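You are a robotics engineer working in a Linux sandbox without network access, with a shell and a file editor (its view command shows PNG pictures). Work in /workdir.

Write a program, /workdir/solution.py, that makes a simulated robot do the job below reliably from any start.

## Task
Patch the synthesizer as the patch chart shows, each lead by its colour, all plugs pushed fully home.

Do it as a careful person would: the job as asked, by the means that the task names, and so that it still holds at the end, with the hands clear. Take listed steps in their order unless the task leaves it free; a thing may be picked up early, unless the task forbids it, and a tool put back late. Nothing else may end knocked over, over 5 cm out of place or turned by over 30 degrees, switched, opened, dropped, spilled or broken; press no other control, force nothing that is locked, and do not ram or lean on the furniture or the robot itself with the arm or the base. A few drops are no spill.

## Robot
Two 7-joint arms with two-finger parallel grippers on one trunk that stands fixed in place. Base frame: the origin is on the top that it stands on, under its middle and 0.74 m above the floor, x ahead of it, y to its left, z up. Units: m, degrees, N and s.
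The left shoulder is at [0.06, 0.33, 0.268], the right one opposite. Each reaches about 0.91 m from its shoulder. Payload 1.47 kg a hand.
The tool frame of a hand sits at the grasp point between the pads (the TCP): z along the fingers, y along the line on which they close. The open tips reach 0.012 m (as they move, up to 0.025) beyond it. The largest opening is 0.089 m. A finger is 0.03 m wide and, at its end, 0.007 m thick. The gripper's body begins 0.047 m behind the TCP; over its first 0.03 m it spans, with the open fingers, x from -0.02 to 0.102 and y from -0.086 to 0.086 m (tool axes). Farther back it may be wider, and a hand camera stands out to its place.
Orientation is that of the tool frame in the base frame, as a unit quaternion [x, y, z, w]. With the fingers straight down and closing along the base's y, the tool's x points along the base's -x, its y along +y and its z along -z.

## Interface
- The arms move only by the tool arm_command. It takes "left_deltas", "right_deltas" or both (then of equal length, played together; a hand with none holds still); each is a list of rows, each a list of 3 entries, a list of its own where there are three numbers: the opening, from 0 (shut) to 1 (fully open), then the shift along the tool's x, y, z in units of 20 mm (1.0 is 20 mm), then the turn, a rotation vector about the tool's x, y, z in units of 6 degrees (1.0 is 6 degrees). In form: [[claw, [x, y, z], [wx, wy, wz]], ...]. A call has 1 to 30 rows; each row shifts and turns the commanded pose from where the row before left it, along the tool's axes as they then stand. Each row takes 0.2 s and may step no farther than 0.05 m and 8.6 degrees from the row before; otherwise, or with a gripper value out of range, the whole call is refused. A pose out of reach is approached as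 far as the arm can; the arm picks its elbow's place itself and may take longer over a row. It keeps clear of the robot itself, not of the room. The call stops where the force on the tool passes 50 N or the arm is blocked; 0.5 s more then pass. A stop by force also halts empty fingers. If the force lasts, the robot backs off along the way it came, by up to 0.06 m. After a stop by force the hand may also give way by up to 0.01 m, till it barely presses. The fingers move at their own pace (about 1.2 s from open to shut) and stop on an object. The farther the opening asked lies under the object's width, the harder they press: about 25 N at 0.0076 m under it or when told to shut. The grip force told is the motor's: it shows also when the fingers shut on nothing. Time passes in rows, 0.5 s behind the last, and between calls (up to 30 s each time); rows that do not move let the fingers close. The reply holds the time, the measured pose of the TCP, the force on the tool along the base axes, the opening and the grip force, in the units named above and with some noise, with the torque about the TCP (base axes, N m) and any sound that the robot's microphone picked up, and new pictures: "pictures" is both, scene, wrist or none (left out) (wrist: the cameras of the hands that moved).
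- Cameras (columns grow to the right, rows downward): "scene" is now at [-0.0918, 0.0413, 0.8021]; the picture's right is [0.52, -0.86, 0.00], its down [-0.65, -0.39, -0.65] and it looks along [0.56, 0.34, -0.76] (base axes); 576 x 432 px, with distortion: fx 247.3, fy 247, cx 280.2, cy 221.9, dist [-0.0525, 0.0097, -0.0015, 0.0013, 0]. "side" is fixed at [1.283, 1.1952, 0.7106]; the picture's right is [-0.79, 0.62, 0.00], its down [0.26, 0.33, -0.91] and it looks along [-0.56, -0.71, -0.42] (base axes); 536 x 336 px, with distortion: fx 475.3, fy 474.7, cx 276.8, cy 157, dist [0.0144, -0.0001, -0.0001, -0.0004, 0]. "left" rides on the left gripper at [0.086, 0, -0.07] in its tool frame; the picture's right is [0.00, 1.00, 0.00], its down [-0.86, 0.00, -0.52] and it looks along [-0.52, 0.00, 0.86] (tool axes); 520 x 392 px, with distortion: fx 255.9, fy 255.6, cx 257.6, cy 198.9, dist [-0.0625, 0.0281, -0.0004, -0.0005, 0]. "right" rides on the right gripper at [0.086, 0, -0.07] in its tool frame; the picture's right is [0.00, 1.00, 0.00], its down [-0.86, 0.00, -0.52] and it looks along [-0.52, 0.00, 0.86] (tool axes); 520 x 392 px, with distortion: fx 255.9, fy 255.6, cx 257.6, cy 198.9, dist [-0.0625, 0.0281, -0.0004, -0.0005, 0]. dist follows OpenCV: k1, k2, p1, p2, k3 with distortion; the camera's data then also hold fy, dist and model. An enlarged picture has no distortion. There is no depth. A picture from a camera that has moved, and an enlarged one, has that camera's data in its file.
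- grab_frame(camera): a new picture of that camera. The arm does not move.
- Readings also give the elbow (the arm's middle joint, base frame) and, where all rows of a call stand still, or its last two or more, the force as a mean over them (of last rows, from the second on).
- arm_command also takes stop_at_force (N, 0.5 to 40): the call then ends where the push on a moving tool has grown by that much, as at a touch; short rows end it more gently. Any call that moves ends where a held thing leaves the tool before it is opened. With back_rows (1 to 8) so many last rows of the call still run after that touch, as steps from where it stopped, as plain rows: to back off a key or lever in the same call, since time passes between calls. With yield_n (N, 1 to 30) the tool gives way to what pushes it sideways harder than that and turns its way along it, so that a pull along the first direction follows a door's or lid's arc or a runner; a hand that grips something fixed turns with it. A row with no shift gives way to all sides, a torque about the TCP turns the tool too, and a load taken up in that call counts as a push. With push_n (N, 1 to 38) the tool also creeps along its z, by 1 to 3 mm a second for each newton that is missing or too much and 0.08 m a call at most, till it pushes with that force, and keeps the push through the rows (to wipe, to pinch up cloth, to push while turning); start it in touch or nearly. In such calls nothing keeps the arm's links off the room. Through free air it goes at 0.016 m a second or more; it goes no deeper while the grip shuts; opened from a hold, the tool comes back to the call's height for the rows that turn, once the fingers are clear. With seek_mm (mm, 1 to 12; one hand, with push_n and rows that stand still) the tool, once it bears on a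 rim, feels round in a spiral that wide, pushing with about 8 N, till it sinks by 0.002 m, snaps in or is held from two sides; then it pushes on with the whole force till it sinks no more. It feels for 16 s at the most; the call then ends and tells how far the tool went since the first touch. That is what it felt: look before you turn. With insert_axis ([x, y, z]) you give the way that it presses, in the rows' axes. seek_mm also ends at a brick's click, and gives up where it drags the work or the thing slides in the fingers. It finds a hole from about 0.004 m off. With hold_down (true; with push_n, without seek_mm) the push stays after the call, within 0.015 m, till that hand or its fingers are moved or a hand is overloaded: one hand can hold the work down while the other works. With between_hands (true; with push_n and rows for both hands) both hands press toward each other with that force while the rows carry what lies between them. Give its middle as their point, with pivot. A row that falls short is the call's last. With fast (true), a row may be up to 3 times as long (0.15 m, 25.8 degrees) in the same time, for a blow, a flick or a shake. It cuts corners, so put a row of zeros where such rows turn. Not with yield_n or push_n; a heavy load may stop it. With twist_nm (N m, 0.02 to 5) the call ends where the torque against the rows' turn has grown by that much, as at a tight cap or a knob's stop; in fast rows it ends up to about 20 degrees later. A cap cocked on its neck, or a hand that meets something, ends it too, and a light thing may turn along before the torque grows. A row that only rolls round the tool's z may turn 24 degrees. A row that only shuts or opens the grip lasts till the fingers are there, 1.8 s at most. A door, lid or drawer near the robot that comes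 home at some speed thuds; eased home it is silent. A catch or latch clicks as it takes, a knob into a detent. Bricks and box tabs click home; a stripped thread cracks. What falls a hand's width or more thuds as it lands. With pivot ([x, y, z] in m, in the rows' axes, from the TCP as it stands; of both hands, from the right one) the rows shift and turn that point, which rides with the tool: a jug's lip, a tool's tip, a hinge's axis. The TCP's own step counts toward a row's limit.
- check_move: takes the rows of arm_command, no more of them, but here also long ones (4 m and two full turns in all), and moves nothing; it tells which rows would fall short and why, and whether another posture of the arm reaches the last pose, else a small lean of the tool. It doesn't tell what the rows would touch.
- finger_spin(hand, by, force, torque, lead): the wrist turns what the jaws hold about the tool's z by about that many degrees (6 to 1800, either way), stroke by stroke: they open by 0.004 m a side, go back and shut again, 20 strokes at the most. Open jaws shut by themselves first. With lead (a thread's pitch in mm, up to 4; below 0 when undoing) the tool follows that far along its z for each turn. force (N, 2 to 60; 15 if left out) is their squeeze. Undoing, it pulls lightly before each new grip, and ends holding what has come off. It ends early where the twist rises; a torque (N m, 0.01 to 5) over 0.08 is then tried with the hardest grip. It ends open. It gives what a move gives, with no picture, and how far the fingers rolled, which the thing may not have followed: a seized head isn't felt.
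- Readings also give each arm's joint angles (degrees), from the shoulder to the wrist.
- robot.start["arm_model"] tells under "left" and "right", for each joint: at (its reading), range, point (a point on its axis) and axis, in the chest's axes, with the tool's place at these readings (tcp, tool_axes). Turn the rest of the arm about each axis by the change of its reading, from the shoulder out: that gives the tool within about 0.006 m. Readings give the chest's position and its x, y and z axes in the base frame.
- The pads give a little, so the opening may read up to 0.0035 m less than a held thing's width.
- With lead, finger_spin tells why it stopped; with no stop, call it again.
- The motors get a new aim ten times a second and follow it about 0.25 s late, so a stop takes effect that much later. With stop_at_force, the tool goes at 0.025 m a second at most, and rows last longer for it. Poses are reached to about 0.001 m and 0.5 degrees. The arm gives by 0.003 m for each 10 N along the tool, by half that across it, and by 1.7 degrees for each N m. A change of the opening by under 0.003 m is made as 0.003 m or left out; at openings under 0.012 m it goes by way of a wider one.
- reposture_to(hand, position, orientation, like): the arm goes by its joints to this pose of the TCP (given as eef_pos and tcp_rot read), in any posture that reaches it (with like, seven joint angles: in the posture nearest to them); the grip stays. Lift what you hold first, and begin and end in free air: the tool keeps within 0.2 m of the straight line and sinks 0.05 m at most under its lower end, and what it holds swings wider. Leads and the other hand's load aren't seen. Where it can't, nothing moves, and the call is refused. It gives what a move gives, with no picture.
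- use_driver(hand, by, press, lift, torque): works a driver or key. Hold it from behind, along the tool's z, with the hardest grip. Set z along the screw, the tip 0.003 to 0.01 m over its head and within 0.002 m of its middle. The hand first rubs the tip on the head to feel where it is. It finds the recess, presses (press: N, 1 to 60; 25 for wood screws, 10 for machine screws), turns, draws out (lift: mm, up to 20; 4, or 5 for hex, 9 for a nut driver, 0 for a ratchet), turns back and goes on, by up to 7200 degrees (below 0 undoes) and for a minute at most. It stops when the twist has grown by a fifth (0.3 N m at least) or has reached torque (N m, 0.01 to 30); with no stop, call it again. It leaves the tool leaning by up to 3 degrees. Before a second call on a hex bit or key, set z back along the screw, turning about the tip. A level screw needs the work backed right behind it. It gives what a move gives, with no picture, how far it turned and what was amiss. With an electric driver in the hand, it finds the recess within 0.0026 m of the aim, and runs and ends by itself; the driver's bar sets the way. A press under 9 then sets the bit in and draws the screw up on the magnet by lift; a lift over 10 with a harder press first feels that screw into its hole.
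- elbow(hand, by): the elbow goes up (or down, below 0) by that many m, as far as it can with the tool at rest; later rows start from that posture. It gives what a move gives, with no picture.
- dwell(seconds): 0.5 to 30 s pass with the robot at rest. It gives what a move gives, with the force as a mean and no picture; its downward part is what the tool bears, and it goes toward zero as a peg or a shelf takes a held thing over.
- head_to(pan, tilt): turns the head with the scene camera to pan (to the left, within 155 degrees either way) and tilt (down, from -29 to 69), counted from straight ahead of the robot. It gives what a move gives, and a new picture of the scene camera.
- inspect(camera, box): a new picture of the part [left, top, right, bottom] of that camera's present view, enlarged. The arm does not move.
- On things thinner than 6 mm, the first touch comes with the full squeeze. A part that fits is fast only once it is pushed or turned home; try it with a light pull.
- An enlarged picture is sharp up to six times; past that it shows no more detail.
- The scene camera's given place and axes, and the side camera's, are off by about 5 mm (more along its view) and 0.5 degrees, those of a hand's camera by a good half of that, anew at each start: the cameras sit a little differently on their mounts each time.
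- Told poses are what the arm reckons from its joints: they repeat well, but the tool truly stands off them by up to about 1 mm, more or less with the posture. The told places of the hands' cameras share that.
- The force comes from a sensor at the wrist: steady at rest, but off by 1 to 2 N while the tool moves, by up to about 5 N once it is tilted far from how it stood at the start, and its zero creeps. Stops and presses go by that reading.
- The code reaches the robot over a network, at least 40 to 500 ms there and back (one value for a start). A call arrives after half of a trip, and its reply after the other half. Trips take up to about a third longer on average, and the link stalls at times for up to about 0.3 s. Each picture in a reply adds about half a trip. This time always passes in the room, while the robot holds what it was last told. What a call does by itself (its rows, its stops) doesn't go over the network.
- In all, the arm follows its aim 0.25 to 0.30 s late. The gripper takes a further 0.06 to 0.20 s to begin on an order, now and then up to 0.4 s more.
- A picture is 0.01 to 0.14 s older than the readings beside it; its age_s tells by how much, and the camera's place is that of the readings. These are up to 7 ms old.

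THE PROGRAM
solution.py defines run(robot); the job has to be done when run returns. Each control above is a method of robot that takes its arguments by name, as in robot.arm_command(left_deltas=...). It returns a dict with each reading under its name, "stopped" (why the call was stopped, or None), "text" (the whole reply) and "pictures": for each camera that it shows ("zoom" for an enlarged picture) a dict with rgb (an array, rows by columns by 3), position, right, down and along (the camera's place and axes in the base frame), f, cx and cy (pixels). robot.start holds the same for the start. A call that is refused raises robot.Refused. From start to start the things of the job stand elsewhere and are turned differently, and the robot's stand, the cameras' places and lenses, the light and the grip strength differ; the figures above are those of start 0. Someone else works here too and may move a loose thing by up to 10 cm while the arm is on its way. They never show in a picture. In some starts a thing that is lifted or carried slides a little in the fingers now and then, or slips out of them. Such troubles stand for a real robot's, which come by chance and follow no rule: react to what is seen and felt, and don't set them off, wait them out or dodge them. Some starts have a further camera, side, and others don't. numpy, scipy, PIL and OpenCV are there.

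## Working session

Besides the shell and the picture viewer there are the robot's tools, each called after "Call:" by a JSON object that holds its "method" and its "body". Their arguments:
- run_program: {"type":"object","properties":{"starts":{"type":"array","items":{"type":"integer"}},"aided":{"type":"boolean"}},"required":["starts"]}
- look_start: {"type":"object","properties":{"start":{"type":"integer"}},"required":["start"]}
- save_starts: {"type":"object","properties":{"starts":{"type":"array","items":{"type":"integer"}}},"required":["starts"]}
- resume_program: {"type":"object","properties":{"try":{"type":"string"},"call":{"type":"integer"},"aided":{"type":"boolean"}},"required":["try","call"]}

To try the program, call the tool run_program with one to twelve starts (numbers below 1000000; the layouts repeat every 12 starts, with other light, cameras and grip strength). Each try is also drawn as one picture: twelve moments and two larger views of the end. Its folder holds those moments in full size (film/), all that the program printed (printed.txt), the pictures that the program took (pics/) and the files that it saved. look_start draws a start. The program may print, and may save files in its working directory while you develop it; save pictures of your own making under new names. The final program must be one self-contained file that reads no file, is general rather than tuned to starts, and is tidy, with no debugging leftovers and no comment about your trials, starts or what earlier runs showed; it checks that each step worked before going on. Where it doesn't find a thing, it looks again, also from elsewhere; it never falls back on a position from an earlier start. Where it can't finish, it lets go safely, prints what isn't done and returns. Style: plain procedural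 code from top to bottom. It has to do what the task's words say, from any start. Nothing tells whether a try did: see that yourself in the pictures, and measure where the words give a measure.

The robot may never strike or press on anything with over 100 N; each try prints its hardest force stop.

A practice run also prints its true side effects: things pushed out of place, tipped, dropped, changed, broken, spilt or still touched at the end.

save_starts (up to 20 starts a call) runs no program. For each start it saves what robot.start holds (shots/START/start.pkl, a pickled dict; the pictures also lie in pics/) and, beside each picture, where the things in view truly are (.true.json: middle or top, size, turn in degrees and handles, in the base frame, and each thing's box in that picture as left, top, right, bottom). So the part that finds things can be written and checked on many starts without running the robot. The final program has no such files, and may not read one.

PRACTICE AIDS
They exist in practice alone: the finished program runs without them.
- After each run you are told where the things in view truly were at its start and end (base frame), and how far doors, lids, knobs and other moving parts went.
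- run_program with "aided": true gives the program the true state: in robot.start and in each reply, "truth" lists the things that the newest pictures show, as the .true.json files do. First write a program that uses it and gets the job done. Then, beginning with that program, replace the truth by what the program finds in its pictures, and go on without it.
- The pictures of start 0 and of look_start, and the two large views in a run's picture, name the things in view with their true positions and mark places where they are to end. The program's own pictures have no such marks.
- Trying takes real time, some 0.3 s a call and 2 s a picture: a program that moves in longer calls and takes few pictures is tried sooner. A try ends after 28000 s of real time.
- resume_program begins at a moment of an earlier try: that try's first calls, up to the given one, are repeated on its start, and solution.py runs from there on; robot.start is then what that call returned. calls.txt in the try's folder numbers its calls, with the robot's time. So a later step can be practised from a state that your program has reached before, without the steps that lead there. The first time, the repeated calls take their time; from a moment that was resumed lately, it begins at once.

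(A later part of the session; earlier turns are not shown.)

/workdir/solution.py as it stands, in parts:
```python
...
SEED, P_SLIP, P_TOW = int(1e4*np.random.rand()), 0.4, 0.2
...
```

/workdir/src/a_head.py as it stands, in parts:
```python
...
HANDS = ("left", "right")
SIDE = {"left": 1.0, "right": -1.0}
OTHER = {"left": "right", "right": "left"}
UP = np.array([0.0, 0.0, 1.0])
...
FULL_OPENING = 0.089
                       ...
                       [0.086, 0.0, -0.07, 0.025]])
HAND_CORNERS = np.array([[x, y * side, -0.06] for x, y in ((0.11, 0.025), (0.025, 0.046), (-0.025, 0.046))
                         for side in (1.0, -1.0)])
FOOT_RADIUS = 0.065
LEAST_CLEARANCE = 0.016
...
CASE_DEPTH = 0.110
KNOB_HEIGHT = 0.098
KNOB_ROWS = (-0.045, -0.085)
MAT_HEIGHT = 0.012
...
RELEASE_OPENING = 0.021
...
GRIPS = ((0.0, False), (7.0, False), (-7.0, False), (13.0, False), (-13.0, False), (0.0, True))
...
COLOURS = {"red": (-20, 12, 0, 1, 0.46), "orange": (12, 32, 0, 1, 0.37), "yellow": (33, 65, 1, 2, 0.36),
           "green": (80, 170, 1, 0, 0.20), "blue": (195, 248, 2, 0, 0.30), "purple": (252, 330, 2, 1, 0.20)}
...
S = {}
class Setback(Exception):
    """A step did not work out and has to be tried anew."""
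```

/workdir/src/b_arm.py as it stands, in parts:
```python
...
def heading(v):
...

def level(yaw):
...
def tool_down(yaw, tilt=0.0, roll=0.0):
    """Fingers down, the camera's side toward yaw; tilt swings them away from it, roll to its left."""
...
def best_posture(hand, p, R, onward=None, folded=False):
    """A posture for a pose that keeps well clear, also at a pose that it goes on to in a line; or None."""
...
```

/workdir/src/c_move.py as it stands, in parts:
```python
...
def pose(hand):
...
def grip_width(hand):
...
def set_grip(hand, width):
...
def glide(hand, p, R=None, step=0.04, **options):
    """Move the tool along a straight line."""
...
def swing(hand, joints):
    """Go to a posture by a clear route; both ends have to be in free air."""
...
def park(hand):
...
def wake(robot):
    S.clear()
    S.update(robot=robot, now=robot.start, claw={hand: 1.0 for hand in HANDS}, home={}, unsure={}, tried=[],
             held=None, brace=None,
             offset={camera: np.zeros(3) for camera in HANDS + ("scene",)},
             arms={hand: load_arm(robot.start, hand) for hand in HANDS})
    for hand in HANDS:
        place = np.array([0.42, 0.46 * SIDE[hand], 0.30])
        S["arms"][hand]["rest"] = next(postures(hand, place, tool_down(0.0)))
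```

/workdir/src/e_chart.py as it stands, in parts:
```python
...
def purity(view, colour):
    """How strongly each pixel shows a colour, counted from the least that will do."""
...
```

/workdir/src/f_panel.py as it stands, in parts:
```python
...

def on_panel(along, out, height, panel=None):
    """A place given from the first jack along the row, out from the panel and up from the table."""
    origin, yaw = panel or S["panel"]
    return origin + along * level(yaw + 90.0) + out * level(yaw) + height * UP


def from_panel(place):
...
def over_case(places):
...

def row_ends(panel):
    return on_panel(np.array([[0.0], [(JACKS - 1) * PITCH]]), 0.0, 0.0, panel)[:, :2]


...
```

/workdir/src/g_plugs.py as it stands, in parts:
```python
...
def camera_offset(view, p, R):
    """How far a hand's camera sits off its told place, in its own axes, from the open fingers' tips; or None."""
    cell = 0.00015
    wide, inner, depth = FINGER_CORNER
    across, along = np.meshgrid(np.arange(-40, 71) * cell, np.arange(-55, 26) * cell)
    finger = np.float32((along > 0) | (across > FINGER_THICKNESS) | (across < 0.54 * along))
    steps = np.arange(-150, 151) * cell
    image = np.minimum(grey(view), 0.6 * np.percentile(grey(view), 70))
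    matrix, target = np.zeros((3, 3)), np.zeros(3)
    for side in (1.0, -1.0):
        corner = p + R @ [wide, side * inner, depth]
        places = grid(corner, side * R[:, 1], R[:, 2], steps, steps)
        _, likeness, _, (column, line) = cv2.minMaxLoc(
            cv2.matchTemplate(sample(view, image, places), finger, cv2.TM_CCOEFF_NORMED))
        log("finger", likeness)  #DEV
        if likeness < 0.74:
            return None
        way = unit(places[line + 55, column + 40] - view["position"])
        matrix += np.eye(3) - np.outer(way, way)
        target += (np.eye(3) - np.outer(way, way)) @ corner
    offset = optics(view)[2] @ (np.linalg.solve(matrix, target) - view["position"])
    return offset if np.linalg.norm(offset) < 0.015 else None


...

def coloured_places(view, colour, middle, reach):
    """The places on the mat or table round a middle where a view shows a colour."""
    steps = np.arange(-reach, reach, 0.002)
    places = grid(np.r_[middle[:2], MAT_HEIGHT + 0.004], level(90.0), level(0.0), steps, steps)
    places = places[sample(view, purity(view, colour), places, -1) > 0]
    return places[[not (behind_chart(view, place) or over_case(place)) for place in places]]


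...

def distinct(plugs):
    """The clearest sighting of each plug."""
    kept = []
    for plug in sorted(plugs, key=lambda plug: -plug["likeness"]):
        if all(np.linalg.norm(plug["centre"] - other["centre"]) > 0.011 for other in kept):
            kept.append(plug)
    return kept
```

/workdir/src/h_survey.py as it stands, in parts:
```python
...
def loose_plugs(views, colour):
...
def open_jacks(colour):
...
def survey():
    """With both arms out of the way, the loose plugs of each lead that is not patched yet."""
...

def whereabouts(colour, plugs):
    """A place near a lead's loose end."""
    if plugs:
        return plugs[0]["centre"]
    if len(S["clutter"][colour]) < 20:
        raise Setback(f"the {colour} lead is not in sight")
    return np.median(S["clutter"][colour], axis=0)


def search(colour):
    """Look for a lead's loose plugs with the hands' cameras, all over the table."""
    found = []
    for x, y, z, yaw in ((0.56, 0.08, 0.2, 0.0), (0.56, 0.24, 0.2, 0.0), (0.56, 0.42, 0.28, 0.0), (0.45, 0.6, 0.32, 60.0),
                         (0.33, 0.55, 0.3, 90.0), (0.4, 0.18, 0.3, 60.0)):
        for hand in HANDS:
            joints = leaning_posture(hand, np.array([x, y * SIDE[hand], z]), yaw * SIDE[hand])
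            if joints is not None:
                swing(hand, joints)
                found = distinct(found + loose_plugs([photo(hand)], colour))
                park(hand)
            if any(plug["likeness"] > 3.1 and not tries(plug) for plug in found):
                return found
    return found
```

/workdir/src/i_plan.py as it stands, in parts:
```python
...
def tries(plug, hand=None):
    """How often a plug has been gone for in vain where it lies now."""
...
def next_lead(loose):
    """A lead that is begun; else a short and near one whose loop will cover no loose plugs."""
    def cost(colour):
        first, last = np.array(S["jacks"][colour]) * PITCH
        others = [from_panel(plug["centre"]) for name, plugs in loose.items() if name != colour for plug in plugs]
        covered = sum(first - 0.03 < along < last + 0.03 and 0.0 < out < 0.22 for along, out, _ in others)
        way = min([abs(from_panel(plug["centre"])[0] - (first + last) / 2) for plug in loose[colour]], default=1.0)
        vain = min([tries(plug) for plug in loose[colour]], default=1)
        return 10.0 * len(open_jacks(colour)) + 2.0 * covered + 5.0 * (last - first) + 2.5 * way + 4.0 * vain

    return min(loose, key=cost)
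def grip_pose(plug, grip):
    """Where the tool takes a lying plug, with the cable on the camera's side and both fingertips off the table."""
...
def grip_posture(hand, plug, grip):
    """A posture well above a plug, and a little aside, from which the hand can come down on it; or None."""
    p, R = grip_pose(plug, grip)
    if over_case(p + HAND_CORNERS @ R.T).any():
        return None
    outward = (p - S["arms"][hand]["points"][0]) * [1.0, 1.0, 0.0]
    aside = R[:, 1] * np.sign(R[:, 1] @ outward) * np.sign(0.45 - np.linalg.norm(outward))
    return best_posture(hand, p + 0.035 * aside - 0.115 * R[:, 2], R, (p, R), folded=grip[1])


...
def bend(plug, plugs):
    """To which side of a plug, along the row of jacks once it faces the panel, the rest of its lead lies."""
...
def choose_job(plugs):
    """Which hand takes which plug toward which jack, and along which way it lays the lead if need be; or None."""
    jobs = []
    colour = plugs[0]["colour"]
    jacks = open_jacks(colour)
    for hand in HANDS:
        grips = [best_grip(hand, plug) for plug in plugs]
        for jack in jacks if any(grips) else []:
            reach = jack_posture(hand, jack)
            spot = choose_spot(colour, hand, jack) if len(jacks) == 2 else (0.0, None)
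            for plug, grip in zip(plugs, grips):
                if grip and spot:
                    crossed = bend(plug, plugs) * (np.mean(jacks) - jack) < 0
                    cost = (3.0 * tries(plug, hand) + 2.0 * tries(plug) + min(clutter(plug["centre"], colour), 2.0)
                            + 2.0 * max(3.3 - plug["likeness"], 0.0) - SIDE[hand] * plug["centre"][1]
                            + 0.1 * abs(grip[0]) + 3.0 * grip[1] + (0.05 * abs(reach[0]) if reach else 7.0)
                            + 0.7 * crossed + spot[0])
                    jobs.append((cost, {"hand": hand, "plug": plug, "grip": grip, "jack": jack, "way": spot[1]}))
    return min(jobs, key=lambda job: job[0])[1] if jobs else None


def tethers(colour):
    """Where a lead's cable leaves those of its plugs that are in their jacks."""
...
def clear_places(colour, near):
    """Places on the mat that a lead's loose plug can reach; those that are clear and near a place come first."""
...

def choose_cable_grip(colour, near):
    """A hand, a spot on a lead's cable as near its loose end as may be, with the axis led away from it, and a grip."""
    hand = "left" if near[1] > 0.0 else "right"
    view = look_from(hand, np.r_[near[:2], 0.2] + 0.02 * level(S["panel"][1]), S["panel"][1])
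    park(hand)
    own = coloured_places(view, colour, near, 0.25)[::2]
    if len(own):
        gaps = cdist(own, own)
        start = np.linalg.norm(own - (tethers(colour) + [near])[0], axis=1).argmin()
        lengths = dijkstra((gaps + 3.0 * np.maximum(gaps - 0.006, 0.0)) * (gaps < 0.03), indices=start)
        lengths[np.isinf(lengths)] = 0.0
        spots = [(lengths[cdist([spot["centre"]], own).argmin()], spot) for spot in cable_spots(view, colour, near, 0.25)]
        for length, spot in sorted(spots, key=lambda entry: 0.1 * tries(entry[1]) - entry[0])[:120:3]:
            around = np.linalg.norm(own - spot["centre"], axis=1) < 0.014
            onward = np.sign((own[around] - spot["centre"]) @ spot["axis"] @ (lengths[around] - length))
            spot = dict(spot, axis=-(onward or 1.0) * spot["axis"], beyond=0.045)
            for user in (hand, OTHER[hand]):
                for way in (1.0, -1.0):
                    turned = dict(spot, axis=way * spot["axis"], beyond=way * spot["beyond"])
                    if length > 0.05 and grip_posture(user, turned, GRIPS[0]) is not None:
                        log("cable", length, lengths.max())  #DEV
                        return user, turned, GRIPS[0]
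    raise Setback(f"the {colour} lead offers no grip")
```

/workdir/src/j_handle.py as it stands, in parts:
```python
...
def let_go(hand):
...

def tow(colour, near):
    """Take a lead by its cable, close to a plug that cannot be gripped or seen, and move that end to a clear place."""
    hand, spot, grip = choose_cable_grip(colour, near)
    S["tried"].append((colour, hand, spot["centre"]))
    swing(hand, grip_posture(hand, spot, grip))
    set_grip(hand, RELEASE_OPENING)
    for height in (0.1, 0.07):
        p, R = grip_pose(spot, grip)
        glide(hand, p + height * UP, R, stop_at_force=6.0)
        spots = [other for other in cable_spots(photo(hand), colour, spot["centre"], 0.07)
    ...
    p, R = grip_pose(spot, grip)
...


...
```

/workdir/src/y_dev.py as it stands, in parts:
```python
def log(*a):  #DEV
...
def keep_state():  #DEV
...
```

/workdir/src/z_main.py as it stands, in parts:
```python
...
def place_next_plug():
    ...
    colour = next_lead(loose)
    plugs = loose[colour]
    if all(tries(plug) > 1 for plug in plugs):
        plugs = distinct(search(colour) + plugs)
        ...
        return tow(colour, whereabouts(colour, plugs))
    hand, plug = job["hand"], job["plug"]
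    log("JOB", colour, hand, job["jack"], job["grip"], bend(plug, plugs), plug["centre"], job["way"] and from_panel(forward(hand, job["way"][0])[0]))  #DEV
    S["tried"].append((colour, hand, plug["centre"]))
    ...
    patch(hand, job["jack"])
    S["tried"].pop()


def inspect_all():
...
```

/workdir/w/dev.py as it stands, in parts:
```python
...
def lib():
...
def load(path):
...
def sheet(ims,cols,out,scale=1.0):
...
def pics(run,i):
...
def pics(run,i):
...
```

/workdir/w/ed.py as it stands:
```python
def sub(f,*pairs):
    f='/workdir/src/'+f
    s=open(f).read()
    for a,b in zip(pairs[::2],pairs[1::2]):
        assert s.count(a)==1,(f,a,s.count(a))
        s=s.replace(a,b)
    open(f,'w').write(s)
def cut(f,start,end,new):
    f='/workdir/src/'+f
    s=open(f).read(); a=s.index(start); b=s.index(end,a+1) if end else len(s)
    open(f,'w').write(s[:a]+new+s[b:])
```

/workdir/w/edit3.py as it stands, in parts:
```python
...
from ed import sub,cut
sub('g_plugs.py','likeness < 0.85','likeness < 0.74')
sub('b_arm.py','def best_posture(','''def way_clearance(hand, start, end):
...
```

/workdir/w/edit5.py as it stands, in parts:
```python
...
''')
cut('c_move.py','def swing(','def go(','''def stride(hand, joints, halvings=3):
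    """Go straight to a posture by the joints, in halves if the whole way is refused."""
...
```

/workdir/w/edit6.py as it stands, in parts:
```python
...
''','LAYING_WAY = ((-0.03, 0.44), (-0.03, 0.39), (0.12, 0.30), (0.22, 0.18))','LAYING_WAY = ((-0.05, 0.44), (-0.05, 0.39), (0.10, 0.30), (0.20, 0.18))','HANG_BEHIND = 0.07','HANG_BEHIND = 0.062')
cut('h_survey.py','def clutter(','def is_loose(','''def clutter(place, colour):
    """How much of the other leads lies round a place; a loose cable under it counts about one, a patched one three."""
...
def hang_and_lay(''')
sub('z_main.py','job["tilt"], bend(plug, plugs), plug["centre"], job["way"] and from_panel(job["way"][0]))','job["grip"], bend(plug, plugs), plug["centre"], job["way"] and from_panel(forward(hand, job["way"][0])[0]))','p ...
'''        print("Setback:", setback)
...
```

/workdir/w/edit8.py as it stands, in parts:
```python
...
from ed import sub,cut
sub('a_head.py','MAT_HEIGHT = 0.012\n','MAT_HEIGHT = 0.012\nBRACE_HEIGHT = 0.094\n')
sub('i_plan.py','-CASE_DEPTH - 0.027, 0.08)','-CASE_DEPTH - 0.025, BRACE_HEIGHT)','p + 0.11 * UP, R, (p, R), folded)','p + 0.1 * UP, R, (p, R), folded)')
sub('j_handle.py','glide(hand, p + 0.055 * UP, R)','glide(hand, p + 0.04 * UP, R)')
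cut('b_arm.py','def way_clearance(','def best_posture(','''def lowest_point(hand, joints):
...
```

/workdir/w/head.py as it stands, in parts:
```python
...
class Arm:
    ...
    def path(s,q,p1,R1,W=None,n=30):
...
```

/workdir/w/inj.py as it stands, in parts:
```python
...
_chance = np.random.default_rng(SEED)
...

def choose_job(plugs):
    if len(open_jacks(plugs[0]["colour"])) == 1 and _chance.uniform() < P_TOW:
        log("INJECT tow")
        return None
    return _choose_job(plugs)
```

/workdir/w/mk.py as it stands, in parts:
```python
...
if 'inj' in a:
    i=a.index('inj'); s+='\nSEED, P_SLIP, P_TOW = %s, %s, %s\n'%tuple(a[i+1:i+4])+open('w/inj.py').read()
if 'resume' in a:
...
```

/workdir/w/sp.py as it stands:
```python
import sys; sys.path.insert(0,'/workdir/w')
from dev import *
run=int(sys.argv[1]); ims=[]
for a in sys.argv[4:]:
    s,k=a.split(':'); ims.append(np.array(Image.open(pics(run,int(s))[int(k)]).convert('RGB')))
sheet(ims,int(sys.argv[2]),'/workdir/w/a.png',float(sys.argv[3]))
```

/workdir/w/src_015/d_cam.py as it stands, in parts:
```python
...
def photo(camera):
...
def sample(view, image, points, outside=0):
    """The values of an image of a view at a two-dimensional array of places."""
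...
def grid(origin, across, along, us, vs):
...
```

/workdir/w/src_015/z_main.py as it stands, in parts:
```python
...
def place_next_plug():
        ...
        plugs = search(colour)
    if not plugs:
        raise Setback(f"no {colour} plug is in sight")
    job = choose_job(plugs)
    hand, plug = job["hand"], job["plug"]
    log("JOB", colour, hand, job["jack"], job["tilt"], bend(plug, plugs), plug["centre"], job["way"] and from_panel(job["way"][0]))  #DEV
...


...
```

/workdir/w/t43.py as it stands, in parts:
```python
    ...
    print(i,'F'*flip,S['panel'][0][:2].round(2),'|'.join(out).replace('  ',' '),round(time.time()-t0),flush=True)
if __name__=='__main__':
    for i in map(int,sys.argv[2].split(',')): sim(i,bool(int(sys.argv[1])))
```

```bash
cd /workdir && python3 w/sp.py 023 3 0.95 109:53 109:54 109:59 109:60 109:61 109:68 109:70 109:78 109:79
```

```text
(no output)
```

View /workdir/w/a.png

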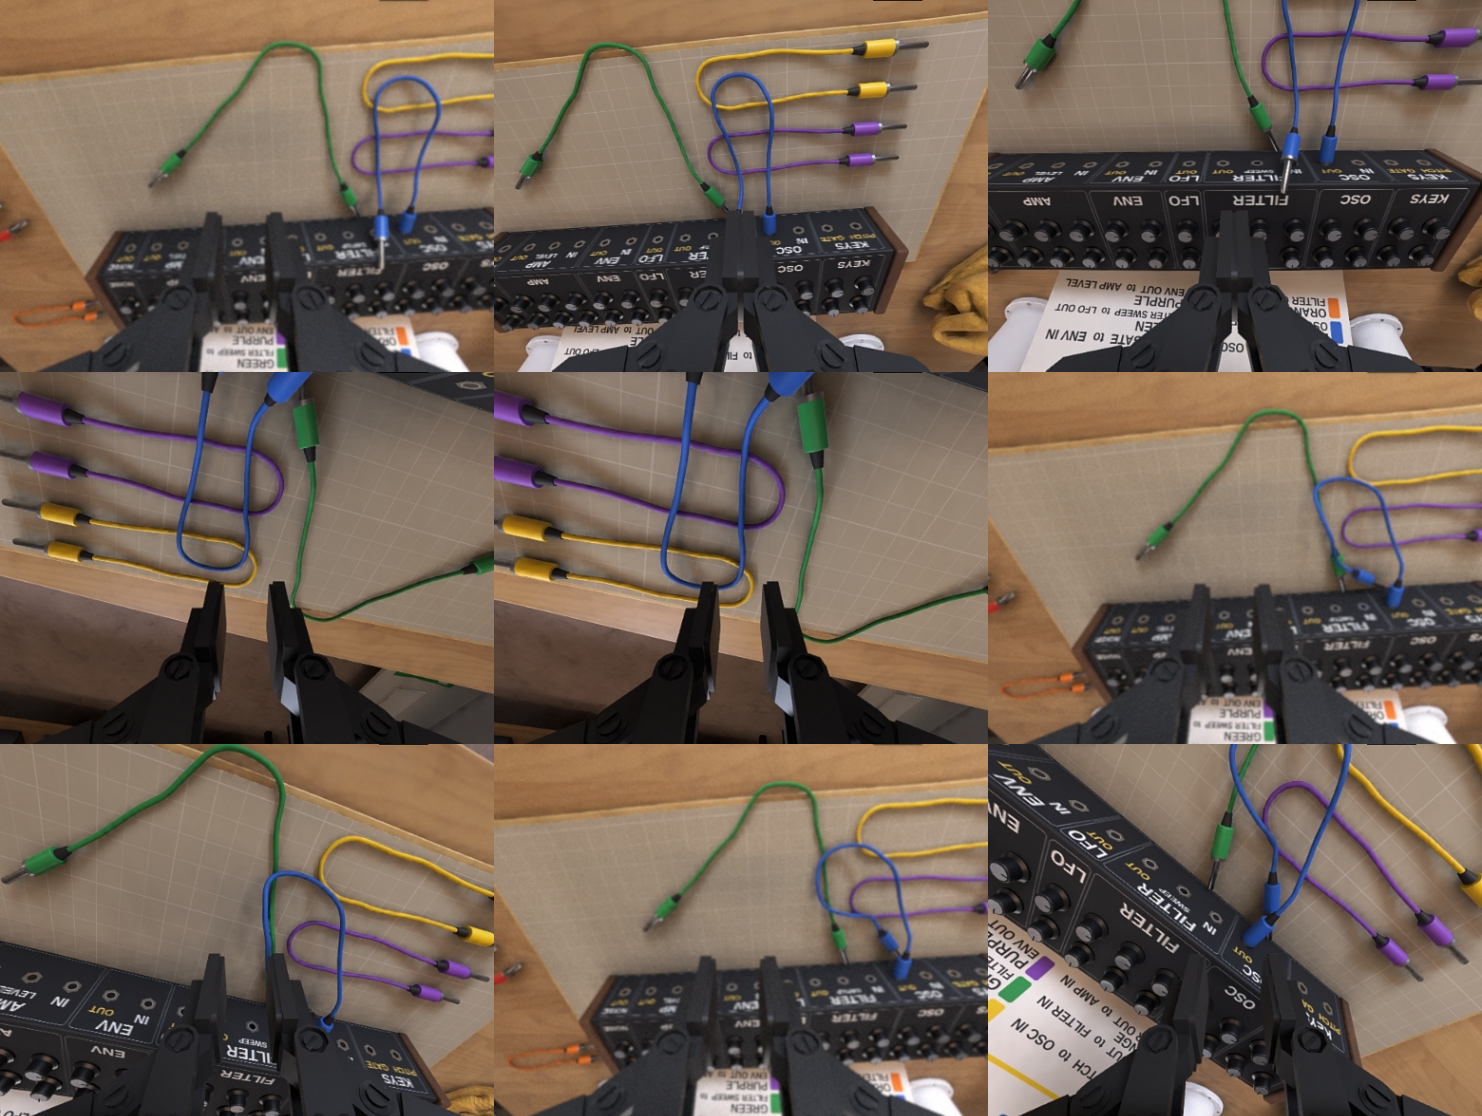

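```bash
cd /workdir && python3 - <<'E'
import sys
sys.path.insert(0,'w')
from ed import sub,cut
cut('g_plugs.py','def coloured_places(','def distinct(plugs):','''def map_leads(views, near):
    """For each colour, the places in the space round a place where all views show it, or one a lead that hides it."""
    steps = np.arange(-0.21, 0.21, 0.003)
    ground = grid(near * [1.0, 1.0, 0.0], level(90.0), level(0.0), steps, steps).reshape(-1, 3)
    places = ground + np.arange(0.002, 0.11, 0.003)[:, None, None] * UP
    shown = np.array([[sample(view, purity(view, colour), places, -1) > -0.04 for colour in COLOURS] for view in views])
    along, out, height = np.moveaxis(from_panel(places), 2, 0)
    room = (out > 0.0) | (np.abs(along - 0.22) > 0.27) | (out > -CASE_DEPTH) & (height > CASE_HEIGHT)
    room &= shown.any(axis=1).all(axis=0)
    return {colour: places[room & (shown[:, k].sum(axis=0) >= len(views) - 1) & shown[0 if k < 0 else slice(None), k].any(axis=0)]
            for k, colour in enumerate(COLOURS)}


def centre_line(places):
    """Places a few millimetres apart along the middle of a lead."""
    line = np.unique(np.round(places / 0.006), axis=0) * 0.006
    for _ in range(3):
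        weights = cdist(line, places) < 0.009
        line = (weights @ places / np.maximum(weights.sum(axis=1, keepdims=True), 1))[weights.sum(axis=1) > 4]
    return line[np.unique(np.round(line / 0.004), axis=0, return_index=True)[1]]


''')
sub('g_plugs.py',' & shown[0 if k < 0 else slice(None), k].any(axis=0)]\n            for k','] for k')
sub('a_head.py','KNOB_HEIGHT = 0.098\n','CASE_HEIGHT = 0.085\nKNOB_HEIGHT = 0.098\n')
E
cat > w/t47.py <<'E'
import sys; sys.path.insert(0,'w')
from dev import *
import time,matplotlib; matplotlib.use('Agg'); import matplotlib.pyplot as plt
g=lib(); S=g['S']; g['log']=lambda *a:None
def show(cases):
    fig,ax=plt.subplots(2,len(cases),figsize=(7*len(cases),7),squeeze=False,gridspec_kw={'height_ratios':[2.6,1]})
    for k,(run,st,state,ns,near) in enumerate(cases):
        S.update(pickle.load(open(f'runs/{run:03d}_start{st}/state_{state}.pkl','rb')))
        P=pics(run,st); views=[g['mounted']('left' if 'left' in P[n] else 'right',load(P[n])) for n in ns]
        print([ (P[n].split('/')[-1],g['from_panel'](v['position']).round(2).tolist()) for n,v in zip(ns,views)])
        t=time.time(); M=g['map_leads'](views,g['on_panel'](*near)); print(time.time()-t,{c:len(p) for c,p in M.items()})
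        for c,p in M.items():
            if len(p)<5: continue
            q=g['from_panel'](p); l=g['from_panel'](g['centre_line'](p)); col={'yellow':'y'}.get(c,c)
            for a,j in zip(ax[:,k],(1,2)): a.plot(-q[:,0],q[:,j],'.',color=col,alpha=.12,ms=4); a.plot(-l[:,0],l[:,j],'.',color=col,ms=4); a.set_aspect('equal')
    plt.tight_layout(); plt.savefig('w/a.png',dpi=80)
if __name__=='__main__': show(eval(sys.argv[1]))
E
python3 w/t47.py "[(23,109,182,(53,56,59),(0.14,0.11,0)),(23,109,255,(78,79,81),(0.14,0.11,0))]"
```

```text
Traceback (most recent call last):
  File "/workdir/w/t47.py", line 3, in <module>
    import time,matplotlib; matplotlib.use('Agg'); import matplotlib.pyplot as plt
    ^^^^^^^^^^^^^^^^^^^^^^
ModuleNotFoundError: No module named 'matplotlib'
```

View /workdir/w/a.png

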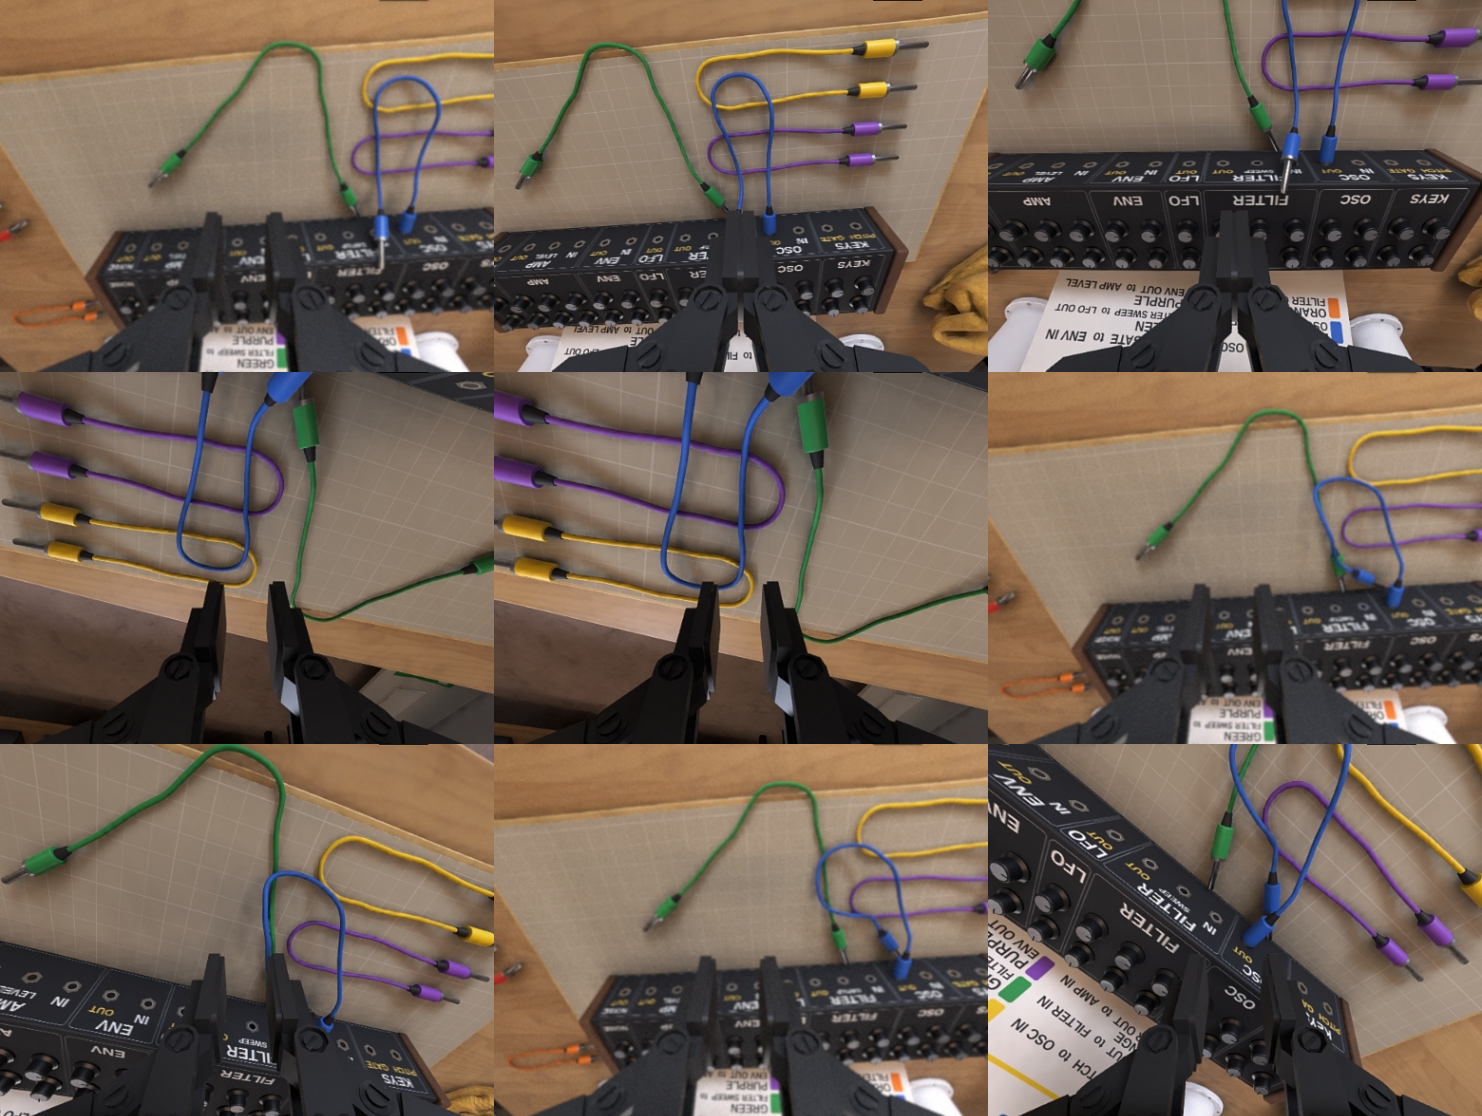

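```bash
cd /workdir && cat > w/t47.py <<'E'
import sys; sys.path.insert(0,'w')
from dev import *
import time
g=lib(); S=g['S']; g['log']=lambda *a:None
C={'red':(230,0,0),'orange':(255,140,0),'yellow':(200,200,0),'green':(0,160,0),'blue':(0,70,255),'purple':(160,0,200)}
def draw(M,u0,marks=()):
    im=np.full((520,560,3),255,np.uint8); k=1300
    top=lambda q:(int(280-(q[0]-u0)*k),int(345-q[1]*k)); side=lambda q:(int(280-(q[0]-u0)*k),int(515-q[2]*k))
    cv2.line(im,(0,345),(560,345),(0,0,0)); cv2.line(im,(0,499),(560,499),(0,0,0))
    for thin in (0,1):
        for c,p in M.items():
            if len(p)<5: continue
            col=C[c] if thin else tuple(int(190+x*.25) for x in C[c])
            for q in g['from_panel'](g['centre_line'](p) if thin else p):
                for f in (top,side): cv2.circle(im,f(q),2,col,-1)
    for m in marks:
        for f in (top,side): cv2.circle(im,f(g['from_panel'](m)),7,(0,0,0),1)
    return im
def views_of(run,st,state,ns):
    S.update(pickle.load(open(f'runs/{run:03d}_start{st}/state_{state}.pkl','rb'))); P=pics(run,st)
    return [g['mounted']('left' if 'left' in P[n] else 'right',load(P[n])) for n in ns]
if __name__=='__main__':
    ims=[]
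    for run,st,state,ns,near in eval(sys.argv[1]):
        views=views_of(run,st,state,ns)
        print([g['from_panel'](v['position']).round(2).tolist() for v in views])
        t=time.time(); M=g['map_leads'](views,g['on_panel'](*near)); print(time.time()-t,{c:len(p) for c,p in M.items()})
        ims.append(draw(M,near[0]))
    sheet(ims,len(ims),'w/a.png')
E
python3 w/t47.py "[(23,109,182,(53,56,59),(0.14,0.11,0)),(23,109,255,(78,79,81),(0.14,0.11,0))]"
```

```text
[[0.28, 0.21, 0.27], [-0.04, 0.18, 0.27], [0.19, 0.1, 0.27]]
0.6394720077514648 {'red': 0, 'orange': 0, 'yellow': 0, 'green': 283, 'blue': 675, 'purple': 694}
[[0.28, 0.21, 0.27], [0.15, 0.11, 0.22], [0.26, -0.53, 0.79]]
0.5962903499603271 {'red': 0, 'orange': 0, 'yellow': 0, 'green': 0, 'blue': 0, 'purple': 29}
```

```bash
cd /workdir && awk '$1>=372 && $1<=450' runs/023_start109/log.txt | grep -E "grab_frame (left|right)" | cut -c1-60 | tr '\n' ' '; python3 w/t47.py "[(23,109,182,(53,54,59),(0.14,0.11,0)),(23,109,272,(87,88,99),(0.14,0.11,0))]"
```

```text
 374.3    #277 grab_frame left pic 85  374.3    #278 grab_frame right pic 86  379.1    #280 grab_frame left pic 87  384.2    #283 grab_frame right pic 88  388.2    #286 grab_frame left pic 89  392.0    #289 grab_frame right pic 90  397.9    #292 grab_frame left pic 91  402.4    #295 grab_frame right pic 92  407.4    #298 grab_frame left pic 93  411.3    #301 grab_frame right pic 94  416.8    #305 grab_frame left pic 95  423.7    #310 grab_frame right pic 96  430.8    #315 grab_frame left pic 97  437.9    #320 grab_frame right pic 98  444.3    #324 grab_frame right pic 99 [[0.28, 0.21, 0.27], [0.12, 0.2, 0.27], [0.19, 0.1, 0.27]]
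0.5586726665496826 {'red': 0, 'orange': 0, 'yellow': 1, 'green': 465, 'blue': 677, 'purple': 797}
[[0.28, 0.21, 0.27], [0.12, 0.2, 0.27], [0.1, 0.13, 0.27]]
0.5032429695129395 {'red': 0, 'orange': 0, 'yellow': 309, 'green': 579, 'blue': 1365, 'purple': 978}
```

View /workdir/w/a.png

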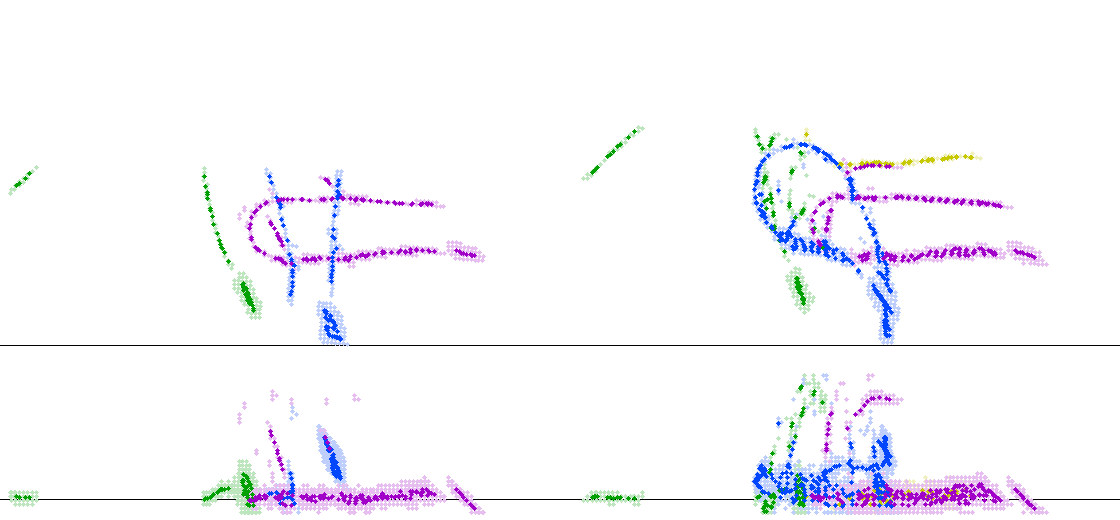

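```bash
cd /workdir && python3 - <<'E'
import sys
sys.path.insert(0,'w')
from ed import sub,cut
cut('g_plugs.py','def map_leads(','def centre_line','''def map_leads(views, near):
    """For each colour, the places in the space round a place where all views, or all but one, show it."""
    steps = np.arange(-0.2, 0.2, 0.0025)
    ground = grid(near * [1.0, 1.0, 0.0], level(90.0), level(0.0), steps, steps).reshape(-1, 3)
    places = ground + np.arange(0.002, 0.11, 0.0025)[:, None, None] * UP
    along, out, height = np.moveaxis(from_panel(places), 2, 0)
    room = (out > 0.0) | (np.abs(along - 0.22) > 0.27) | (out > -CASE_DEPTH) & (height > CASE_HEIGHT)
    votes = {colour: sum(sample(view, purity(view, colour), places, -1) > -0.04 for view in views) for colour in COLOURS}
    return {colour: places[room & (votes[colour] >= max(len(views) - 1, 3))] for colour in COLOURS}


''')
cut('a_head.py','HAND_CORNERS =','FOOT_RADIUS','''HAND_CORNERS = np.array([[x, y * side, z] for side in (1.0, -1.0) for x, y, z in (
    (0.015, 0.022, 0.025), (-0.015, 0.022, 0.025), (0.015, 0.034, -0.04), (-0.015, 0.034, -0.04),
    (-0.02, 0.046, -0.048), (0.102, 0.025, -0.048))])
''')
sub('f_panel.py','def row_ends(panel):','''def meets_case(p, R):
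    """Whether a hand in a pose would touch the case or its knobs."""
    corners = p + HAND_CORNERS @ R.T
    tops = np.where(from_panel(corners)[:, 1] < KNOB_ROWS[0] + 0.018, KNOB_HEIGHT + 0.004, CASE_HEIGHT)
    return bool(np.any(over_case(corners) & (corners[:, 2] < tops)))


def row_ends(panel):''')
sub('i_plan.py','if over_case(p + HAND_CORNERS @ R.T).any():','if meets_case(p, R):')
cut('i_plan.py','def choose_cable_grip',None,'''def choose_tow(colour, leads):
    """A hand and a spot to take a lead by, as near its loose end and as free as may be; and where that end is."""
    line = centre_line(leads[colour])
    if len(line) < 5:
        raise Setback(f"the {colour} lead is not seen")
    gaps = cdist(line, line)
    start = cdist(tethers(colour) or [np.median(line, axis=0)], line).argmin()
    lengths = dijkstra(gaps + 4.0 * np.maximum(gaps - 0.012, 0.0), indices=start)
    lengths[dijkstra(gaps * (gaps < 0.045), indices=start) == np.inf] = 0.0
    foreign = np.vstack([places for name, places in leads.items() if name != colour])
    spots = []
    for place, length, near in zip(line, lengths, gaps < 0.016):
        axis = np.linalg.svd(line[near] - line[near].mean(axis=0))[2][0]
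        if length > 0.08 and near.sum() > 3 and abs(axis[2]) < 0.8:
            spot = {"colour": colour, "centre": place, "axis": level(heading(axis))}
            crowd = 0
            for places, inner in ((foreign, 0.0), (leads[colour], 0.011)):
                along, across, up = ((places - place) @ tool_down(heading(axis)) * [1.0, 1.0, -1.0]).T
                crowd += np.sum((np.abs(along) < 0.017) & (np.abs(np.abs(across) - 0.011 - inner / 2) < 0.011 - inner / 2)
                                & (up > -0.012))
            spots.append((0.03 * np.log1p(crowd / 5.0) + 0.05 * abs(axis[2]) + 0.1 * tries(spot) - length, spot))
    for cost, spot in sorted(spots, key=lambda entry: entry[0])[:40]:
        for hand in sorted(HANDS, key=lambda hand: -SIDE[hand] * spot["centre"][1]):
            for way in sorted((1.0, -1.0), key=lambda way: -way * spot["axis"][0]):
                turned = dict(spot, axis=way * spot["axis"])
                if grip_posture(hand, turned, GRIPS[0]) is not None:
                    log("cable", cost, lengths[cdist([spot["centre"]], line).argmin()], lengths.max())  #DEV
                    return hand, turned, line[lengths.argmax()]
    raise Setback(f"the {colour} lead offers no grip")


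''')
cut('j_handle.py','def tow(colour, near):','# ----','''def tow(colour, leads):
    """Take a lead close to a plug that cannot be gripped or made out, and move that end to a clear place."""
    hand, spot, end = choose_tow(colour, leads)
    S["tried"].append((colour, hand, spot["centre"]))
    park(OTHER[hand])
    swing(hand, grip_posture(hand, spot, GRIPS[0]))
    set_grip(hand, RELEASE_OPENING)
    p, R = grip_pose(spot, GRIPS[0])
    for height in (0.07, -0.009):
        glide(hand, p + height * UP, R, step=0.005, stop_at_force=4.0)
    S["held"] = {"hand": hand, "colour": colour, "jack": None}
    set_grip(hand, 0.0)
    shift = (clear_places(colour, end)[0] - end) * [1.0, 1.0, 0.0]
    shift *= min(1.0, 0.16 / np.linalg.norm(shift))
    high = max(p[2] + 0.03, 0.11)
    log("TOW", colour, hand, "spot", from_panel(spot["centre"]), heading(spot["axis"]), "end", from_panel(end), "to", from_panel(end + shift), pose(hand)[0][2], grip_width(hand))  #DEV
    for share, height in ((0.2, high), (1.0, high), (1.0, 0.045)):
        glide(hand, np.r_[(p + share * shift)[:2], height], stop_at_force=4.0)
    let_go(hand)


''')
cut('h_survey.py','def whereabouts','def search','''def whereabouts(colour, plugs):
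    """A place among what is known of a lead; it is searched for if there is nothing."""
    places = [plug["centre"] for plug in plugs] + tethers(colour)
    if len(S["clutter"][colour]) > 30:
        places.append(S["clutter"][colour].mean(axis=0))
    places = places or [plug["centre"] for plug in search(colour)[:1]]
    if not places:
        raise Setback(f"the {colour} lead is not in sight")
    along, out, _ = from_panel(np.mean(places, axis=0))
    return on_panel(along, max(out, 0.1) if -0.15 < along < 0.6 else out, 0.0)


def look_round(near):
    """Views of a place from several sides."""
    views, yaw = [], S["panel"][1]
    hand = "left" if near[1] > 0.0 else "right"
    set_grip(hand, FULL_OPENING)
    for aside, out, tilt in ((0.1, 0.06, 0.0), (0.07, -0.07, -25.0), (0.0, 0.0, -10.0), (-0.07, -0.07, -25.0),
                             (-0.1, 0.06, 0.0)):
        place = near + SIDE[hand] * aside * level(yaw + 90.0) + out * level(yaw) + 0.19 * UP
        joints = best_posture(hand, place, tool_down(yaw, tilt))
        if joints is not None:
            swing(hand, joints)
            views.append(photo(hand))
    park(hand)
    return views


''')
cut('z_main.py','    plugs = loose[colour]\n','    hand, plug = job','''    job = choose_job(loose[colour]) if S["misses"][colour] % 3 < 2 else None
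    if job is None:
        near = whereabouts(colour, loose[colour])
        views = look_round(near)
        leads = map_leads(views, near)
        log("MAP", from_panel(near), len(views), {c: len(p) for c, p in leads.items()})  #DEV
        job = choose_job([plug for plug in loose_plugs(views, colour)
                          if S["misses"][colour] % 3 < 2 and np.any(cdist([plug["centre"]], leads[colour]) < 0.006)])
    if job is None:
        S["misses"][colour] += 3 - S["misses"][colour] % 3
        return tow(colour, leads)
    S["misses"][colour] += 1
''')
sub('z_main.py','    S["tried"].pop()\n','    S["tried"].pop()\n    S["misses"][colour] = 0\n')
sub('c_move.py','             held=None, brace=None,\n','             held=None, brace=None, misses=dict.fromkeys(COLOURS, 0),\n')
sub('i_plan.py','''        vain = min([tries(plug) for plug in loose[colour]], default=1)
        return 10.0 * len(open_jacks(colour)) + 2.0 * covered + 5.0 * (last - first) + 2.5 * way + 4.0 * vain
''','''        return 10.0 * len(open_jacks(colour)) + 2.0 * covered + 5.0 * (last - first) + 2.5 * way + S["misses"][colour]
''','''    jobs = []
    colour = plugs[0]["colour"]
''','''    if not plugs:
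        return None
    jobs, colour = [], plugs[0]["colour"]
''')
s=open('w/inj.py').read().replace('if len(open_jacks(plugs[0]["colour"])) == 1 and _chance.uniform() < P_TOW:\n        log("INJECT tow")\n','if plugs and len(open_jacks(plugs[0]["colour"])) == 1 and _chance.uniform() < P_TOW:\n        log("INJECT tow")\n        S["misses"][plugs[0]["colour"]] += 2 - S["misses"][plugs[0]["colour"]] % 3\n')
open('w/inj.py','w').write(s)
E
sed -n 1,45p src/z_main.py; grep -n "^20[0-9]*\b" /dev/null; sed -n '180,184p' runs/023_start109/calls.txt | cut -c1-100; python3 w/mk.py resume 23 109 182 loops 3
```

```text
# ---------------------------------------------------------------- the job

def prepare():
    park_both()
    learn_chart()
    for hand in HANDS:
        learn_camera(hand)
    learn_panel()


def place_next_plug():
    keep_state()  #DEV
    loose = survey()
    colour = next_lead(loose)
    job = choose_job(loose[colour]) if S["misses"][colour] % 3 < 2 else None
    if job is None:
        near = whereabouts(colour, loose[colour])
        views = look_round(near)
        leads = map_leads(views, near)
        log("MAP", from_panel(near), len(views), {c: len(p) for c, p in leads.items()})  #DEV
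        job = choose_job([plug for plug in loose_plugs(views, colour)
                          if S["misses"][colour] % 3 < 2 and np.any(cdist([plug["centre"]], leads[colour]) < 0.006)])
    if job is None:
        S["misses"][colour] += 3 - S["misses"][colour] % 3
        return tow(colour, leads)
    S["misses"][colour] += 1
    hand, plug = job["hand"], job["plug"]
    log("JOB", colour, hand, job["jack"], job["grip"], bend(plug, plugs), plug["centre"], job["way"] and from_panel(forward(hand, job["way"][0])[0]))  #DEV
    S["tried"].append((colour, hand, plug["centre"]))
    pick_up(hand, plug, job["grip"])
    if job["way"]:
        hang_and_lay(hand, job["way"])
    else:
        carry(hand, np.r_[pose(hand)[0][:2], CARRY_HEIGHT], stop_at_force=7.0)
    patch(hand, job["jack"])
    S["tried"].pop()
    S["misses"][colour] = 0


def inspect_all():
    """Look at every plug once more and note those that are not in place."""
    for jack in sorted(S["home"]):
        hand = hover_over(jack)[0]
        set_grip(hand, GRIP_OPENING)
        proud = stands_out(hand, jack)
180 237.3 s arm_command
181 238.5 s arm_command
182 240.8 s reposture_to
183 240.8 s grab_frame
184 241.0 s inspect
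1716 lines
```

```bash
cd /workdir && python3 - <<'E'
import sys
sys.path.insert(0,'w')
from ed import sub,cut
cut('z_main.py','def place_next_plug():','    hand, plug = job','''def place_next_plug():
    """Patch one more plug. A lead is towed elsewhere if it shows no plug to take, and after two goes in vain."""
    keep_state()  #DEV
    loose = survey()
    colour = next_lead(loose)
    S["goes"][colour] += 1
    stubborn = S["goes"][colour] % 3 == 0
    job = None if stubborn else choose_job(loose[colour])
    if job is None:
        near = whereabouts(colour, loose[colour])
        views = look_round(near)
        leads = map_leads(views, near)
        log("MAP", from_panel(near), len(views), {c: len(p) for c, p in leads.items()})  #DEV
        plugs = [plug for plug in loose_plugs(views, colour) if np.any(cdist([plug["centre"]], leads[colour]) < 0.006)]
        job = None if stubborn else choose_job(plugs)
        if job is None:
            return tow(colour, leads)
''')
sub('z_main.py','S["misses"][colour] = 0','S["goes"][colour] = 0','bend(plug, plugs), ','')
sub('c_move.py','misses=dict','goes=dict')
sub('i_plan.py','S["misses"][colour]','S["goes"][colour]')
s=open('w/inj.py').read().replace('S["misses"][plugs[0]["colour"]] += 2 - S["misses"][plugs[0]["colour"]] % 3\n        return None\n','S["force_tow"] = True\n        return None\n')
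s=s.replace('def choose_job(plugs):\n','def choose_job(plugs):\n    if S.pop("force_tow", False):\n        return None\n')
open('w/inj.py','w').write(s)
E
tail -12 w/inj.py; cat > w/ev.sh <<'E'
grep -E "JOB|SETBACK|INJECT|PUSHED|TOW|cable|STATE|MAP|SHOULDER|SYNTH" runs/$1_start$2/log.txt | grep -v "#" | sed -E 's/\(0.0, False\)//; s/([0-9]\.[0-9]{3})[0-9]+/\1/g' | cut -c1-${3:-170} | awk '/STATE/{s=$3; next}{print (s?"["s"] ":"") $0; s=""}'
E
python3 w/mk.py resume 23 109 182 loops 3
```

```text
    if _chance.uniform() < P_SLIP:
        S["fuse"] = int(_chance.integers(1, 12 if len(open_jacks(plug["colour"])) == 2 else 6))


def choose_job(plugs):
    if S.pop("force_tow", False):
        return None
    if plugs and len(open_jacks(plugs[0]["colour"])) == 1 and _chance.uniform() < P_TOW:
        log("INJECT tow")
        S["force_tow"] = True
        return None
    return _choose_job(plugs)
1717 lines
```

Call:
{"method": "resume_program", "body": {"try": "023_start109", "call": 182, "aided": true}}

```text
start 109: the program ran to its end; ended at 406 s after 107 calls; force stops 0; side effects: none; picture: runs/024_start109/film.png
truly, at the start (base frame, m): red patch lead middle [0.369, 0.52, 0.003]; red patch plug middle [0.444, 0.437, 0.007], turned 4.0 degrees; red patch plug middle [0.414, 0.417, 0.007], turned -138.0 degrees; yellow patch lead middle [0.613, -0.108, 0.015]; yellow patch plug middle [0.64, -0.217, 0.019], turned -4.0 degrees; yellow patch plug middle [0.604, -0.22, 0.019], turned -164.0 degrees; blue patch lead middle [0.588, 0.212, 0.015]; blue patch plug middle [0.615, 0.102, 0.019], turned -11.0 degrees; blue patch plug middle [0.579, 0.099, 0.019], turned -142.0 degrees; green patch lead middle [0.513, 0.206, 0.015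]; green patch plug middle [0.54, 0.096, 0.019], turned -9.0 degrees; green patch plug middle [0.504, 0.093, 0.019], turned -157.0 degrees; orange patch lead middle [0.188, 0.472, 0.003]; orange patch plug middle [0.236, 0.371, 0.007], turned 8.0 degrees; orange patch plug middle [0.202, 0.361, 0.007], turned -152.0 degrees; purple patch lead middle [0.538, -0.114, 0.015]
truly, at the end (base frame, m): red patch lead middle [0.369, 0.52, 0.003]; red patch plug middle [0.444, 0.437, 0.007], turned 4.0 degrees; red patch plug middle [0.414, 0.417, 0.007], turned -138.0 degrees; yellow patch lead middle [0.613, -0.109, 0.015]; yellow patch plug middle [0.64, -0.22, 0.019], turned -14.0 degrees; yellow patch plug middle [0.604, -0.218, 0.019], turned -163.0 degrees; blue patch lead middle [0.565, -0.049, 0.03]; blue patch plug middle [0.452, -0.114, 0.048], turned -131.0 degrees; blue patch plug middle [0.475, -0.045, 0.023], turned 115.0 degrees; green patch lead middle [0.588, 0.04, 0.015]; green patch plug middle [0.48, -0.064, 0.019], turned -50.0 degrees; green patch plug middle [0.518, 0.17, 0.019], turned 50.0 degrees; orange patch lead middle [0.188, 0.472, 0.003]; orange patch plug middle [0.236, 0.371, 0.007], turned 8.0 degrees; orange patch plug middle [0.202, 0.361, 0.007], turned -152.0 degrees; purple patch lead middle [0.538, -0.114, 0.015]
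Not done: no red plug is in jack 1; no red plug is in jack 3; no orange plug is in jack 7; no orange plug is in jack 11; no yellow plug is in jack 2; no yellow plug is in jack 9; no green plug is in jack 6; no green plug is in jack 8; no blue plug is in jack 5; no purple plug is in jack 10; no purple plug is in jack 12.
```

```bash
cd /workdir && ls runs | tail -2; bash w/ev.sh 024 109
```

```text
023_start132
024_start109
[182]  261.1 MAP [0.111, 0.1, 0.0] 5 {'red': 0, 'orange': 0, 'yellow': 2068, 'green': 1199, 'blue': 1709, 'purple': 2178}
 261.1 cable -0.140 0.216 0.219
 278.0 TOW blue right spot [0.147, 0.130, 0.017] 18.350 end [0.146, 0.124, 0.018] to [0.25, 0.12, 0.018] 0.040 0.003
[211]  318.1 MAP [0.132, 0.1, 0.0] 5 {'red': 0, 'orange': 0, 'yellow': 2051, 'green': 1246, 'blue': 1672, 'purple': 2165}
 318.1 JOB blue right 4  [0.483, -0.037, 0.013] None
 333.2 SHOULDER [0.527, -0.147, 10.461] [-0.1, -0.1, 0.9]
 337.9 SHOULDER [0.327, 0.252, 10.661] [0.7, 0.5, 1.0]
 342.9 SHOULDER [0.327, 0.052, 10.761] [0.9, 0.4, 1.2]
 346.6 SETBACK the fingers do not get down to the blue plug
[256]  370.7 MAP [0.132, 0.1, 0.0] 5 {'red': 0, 'orange': 0, 'yellow': 1965, 'green': 1246, 'blue': 1687, 'purple': 2116}
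 370.7 cable -0.211 0.307 0.318
 386.9 TOW blue right spot [0.182, 0.067, 0.017] 24.783 end [0.172, 0.034, 0.008] to [0.25, 0.12, 0.008] 0.045 0.0
```

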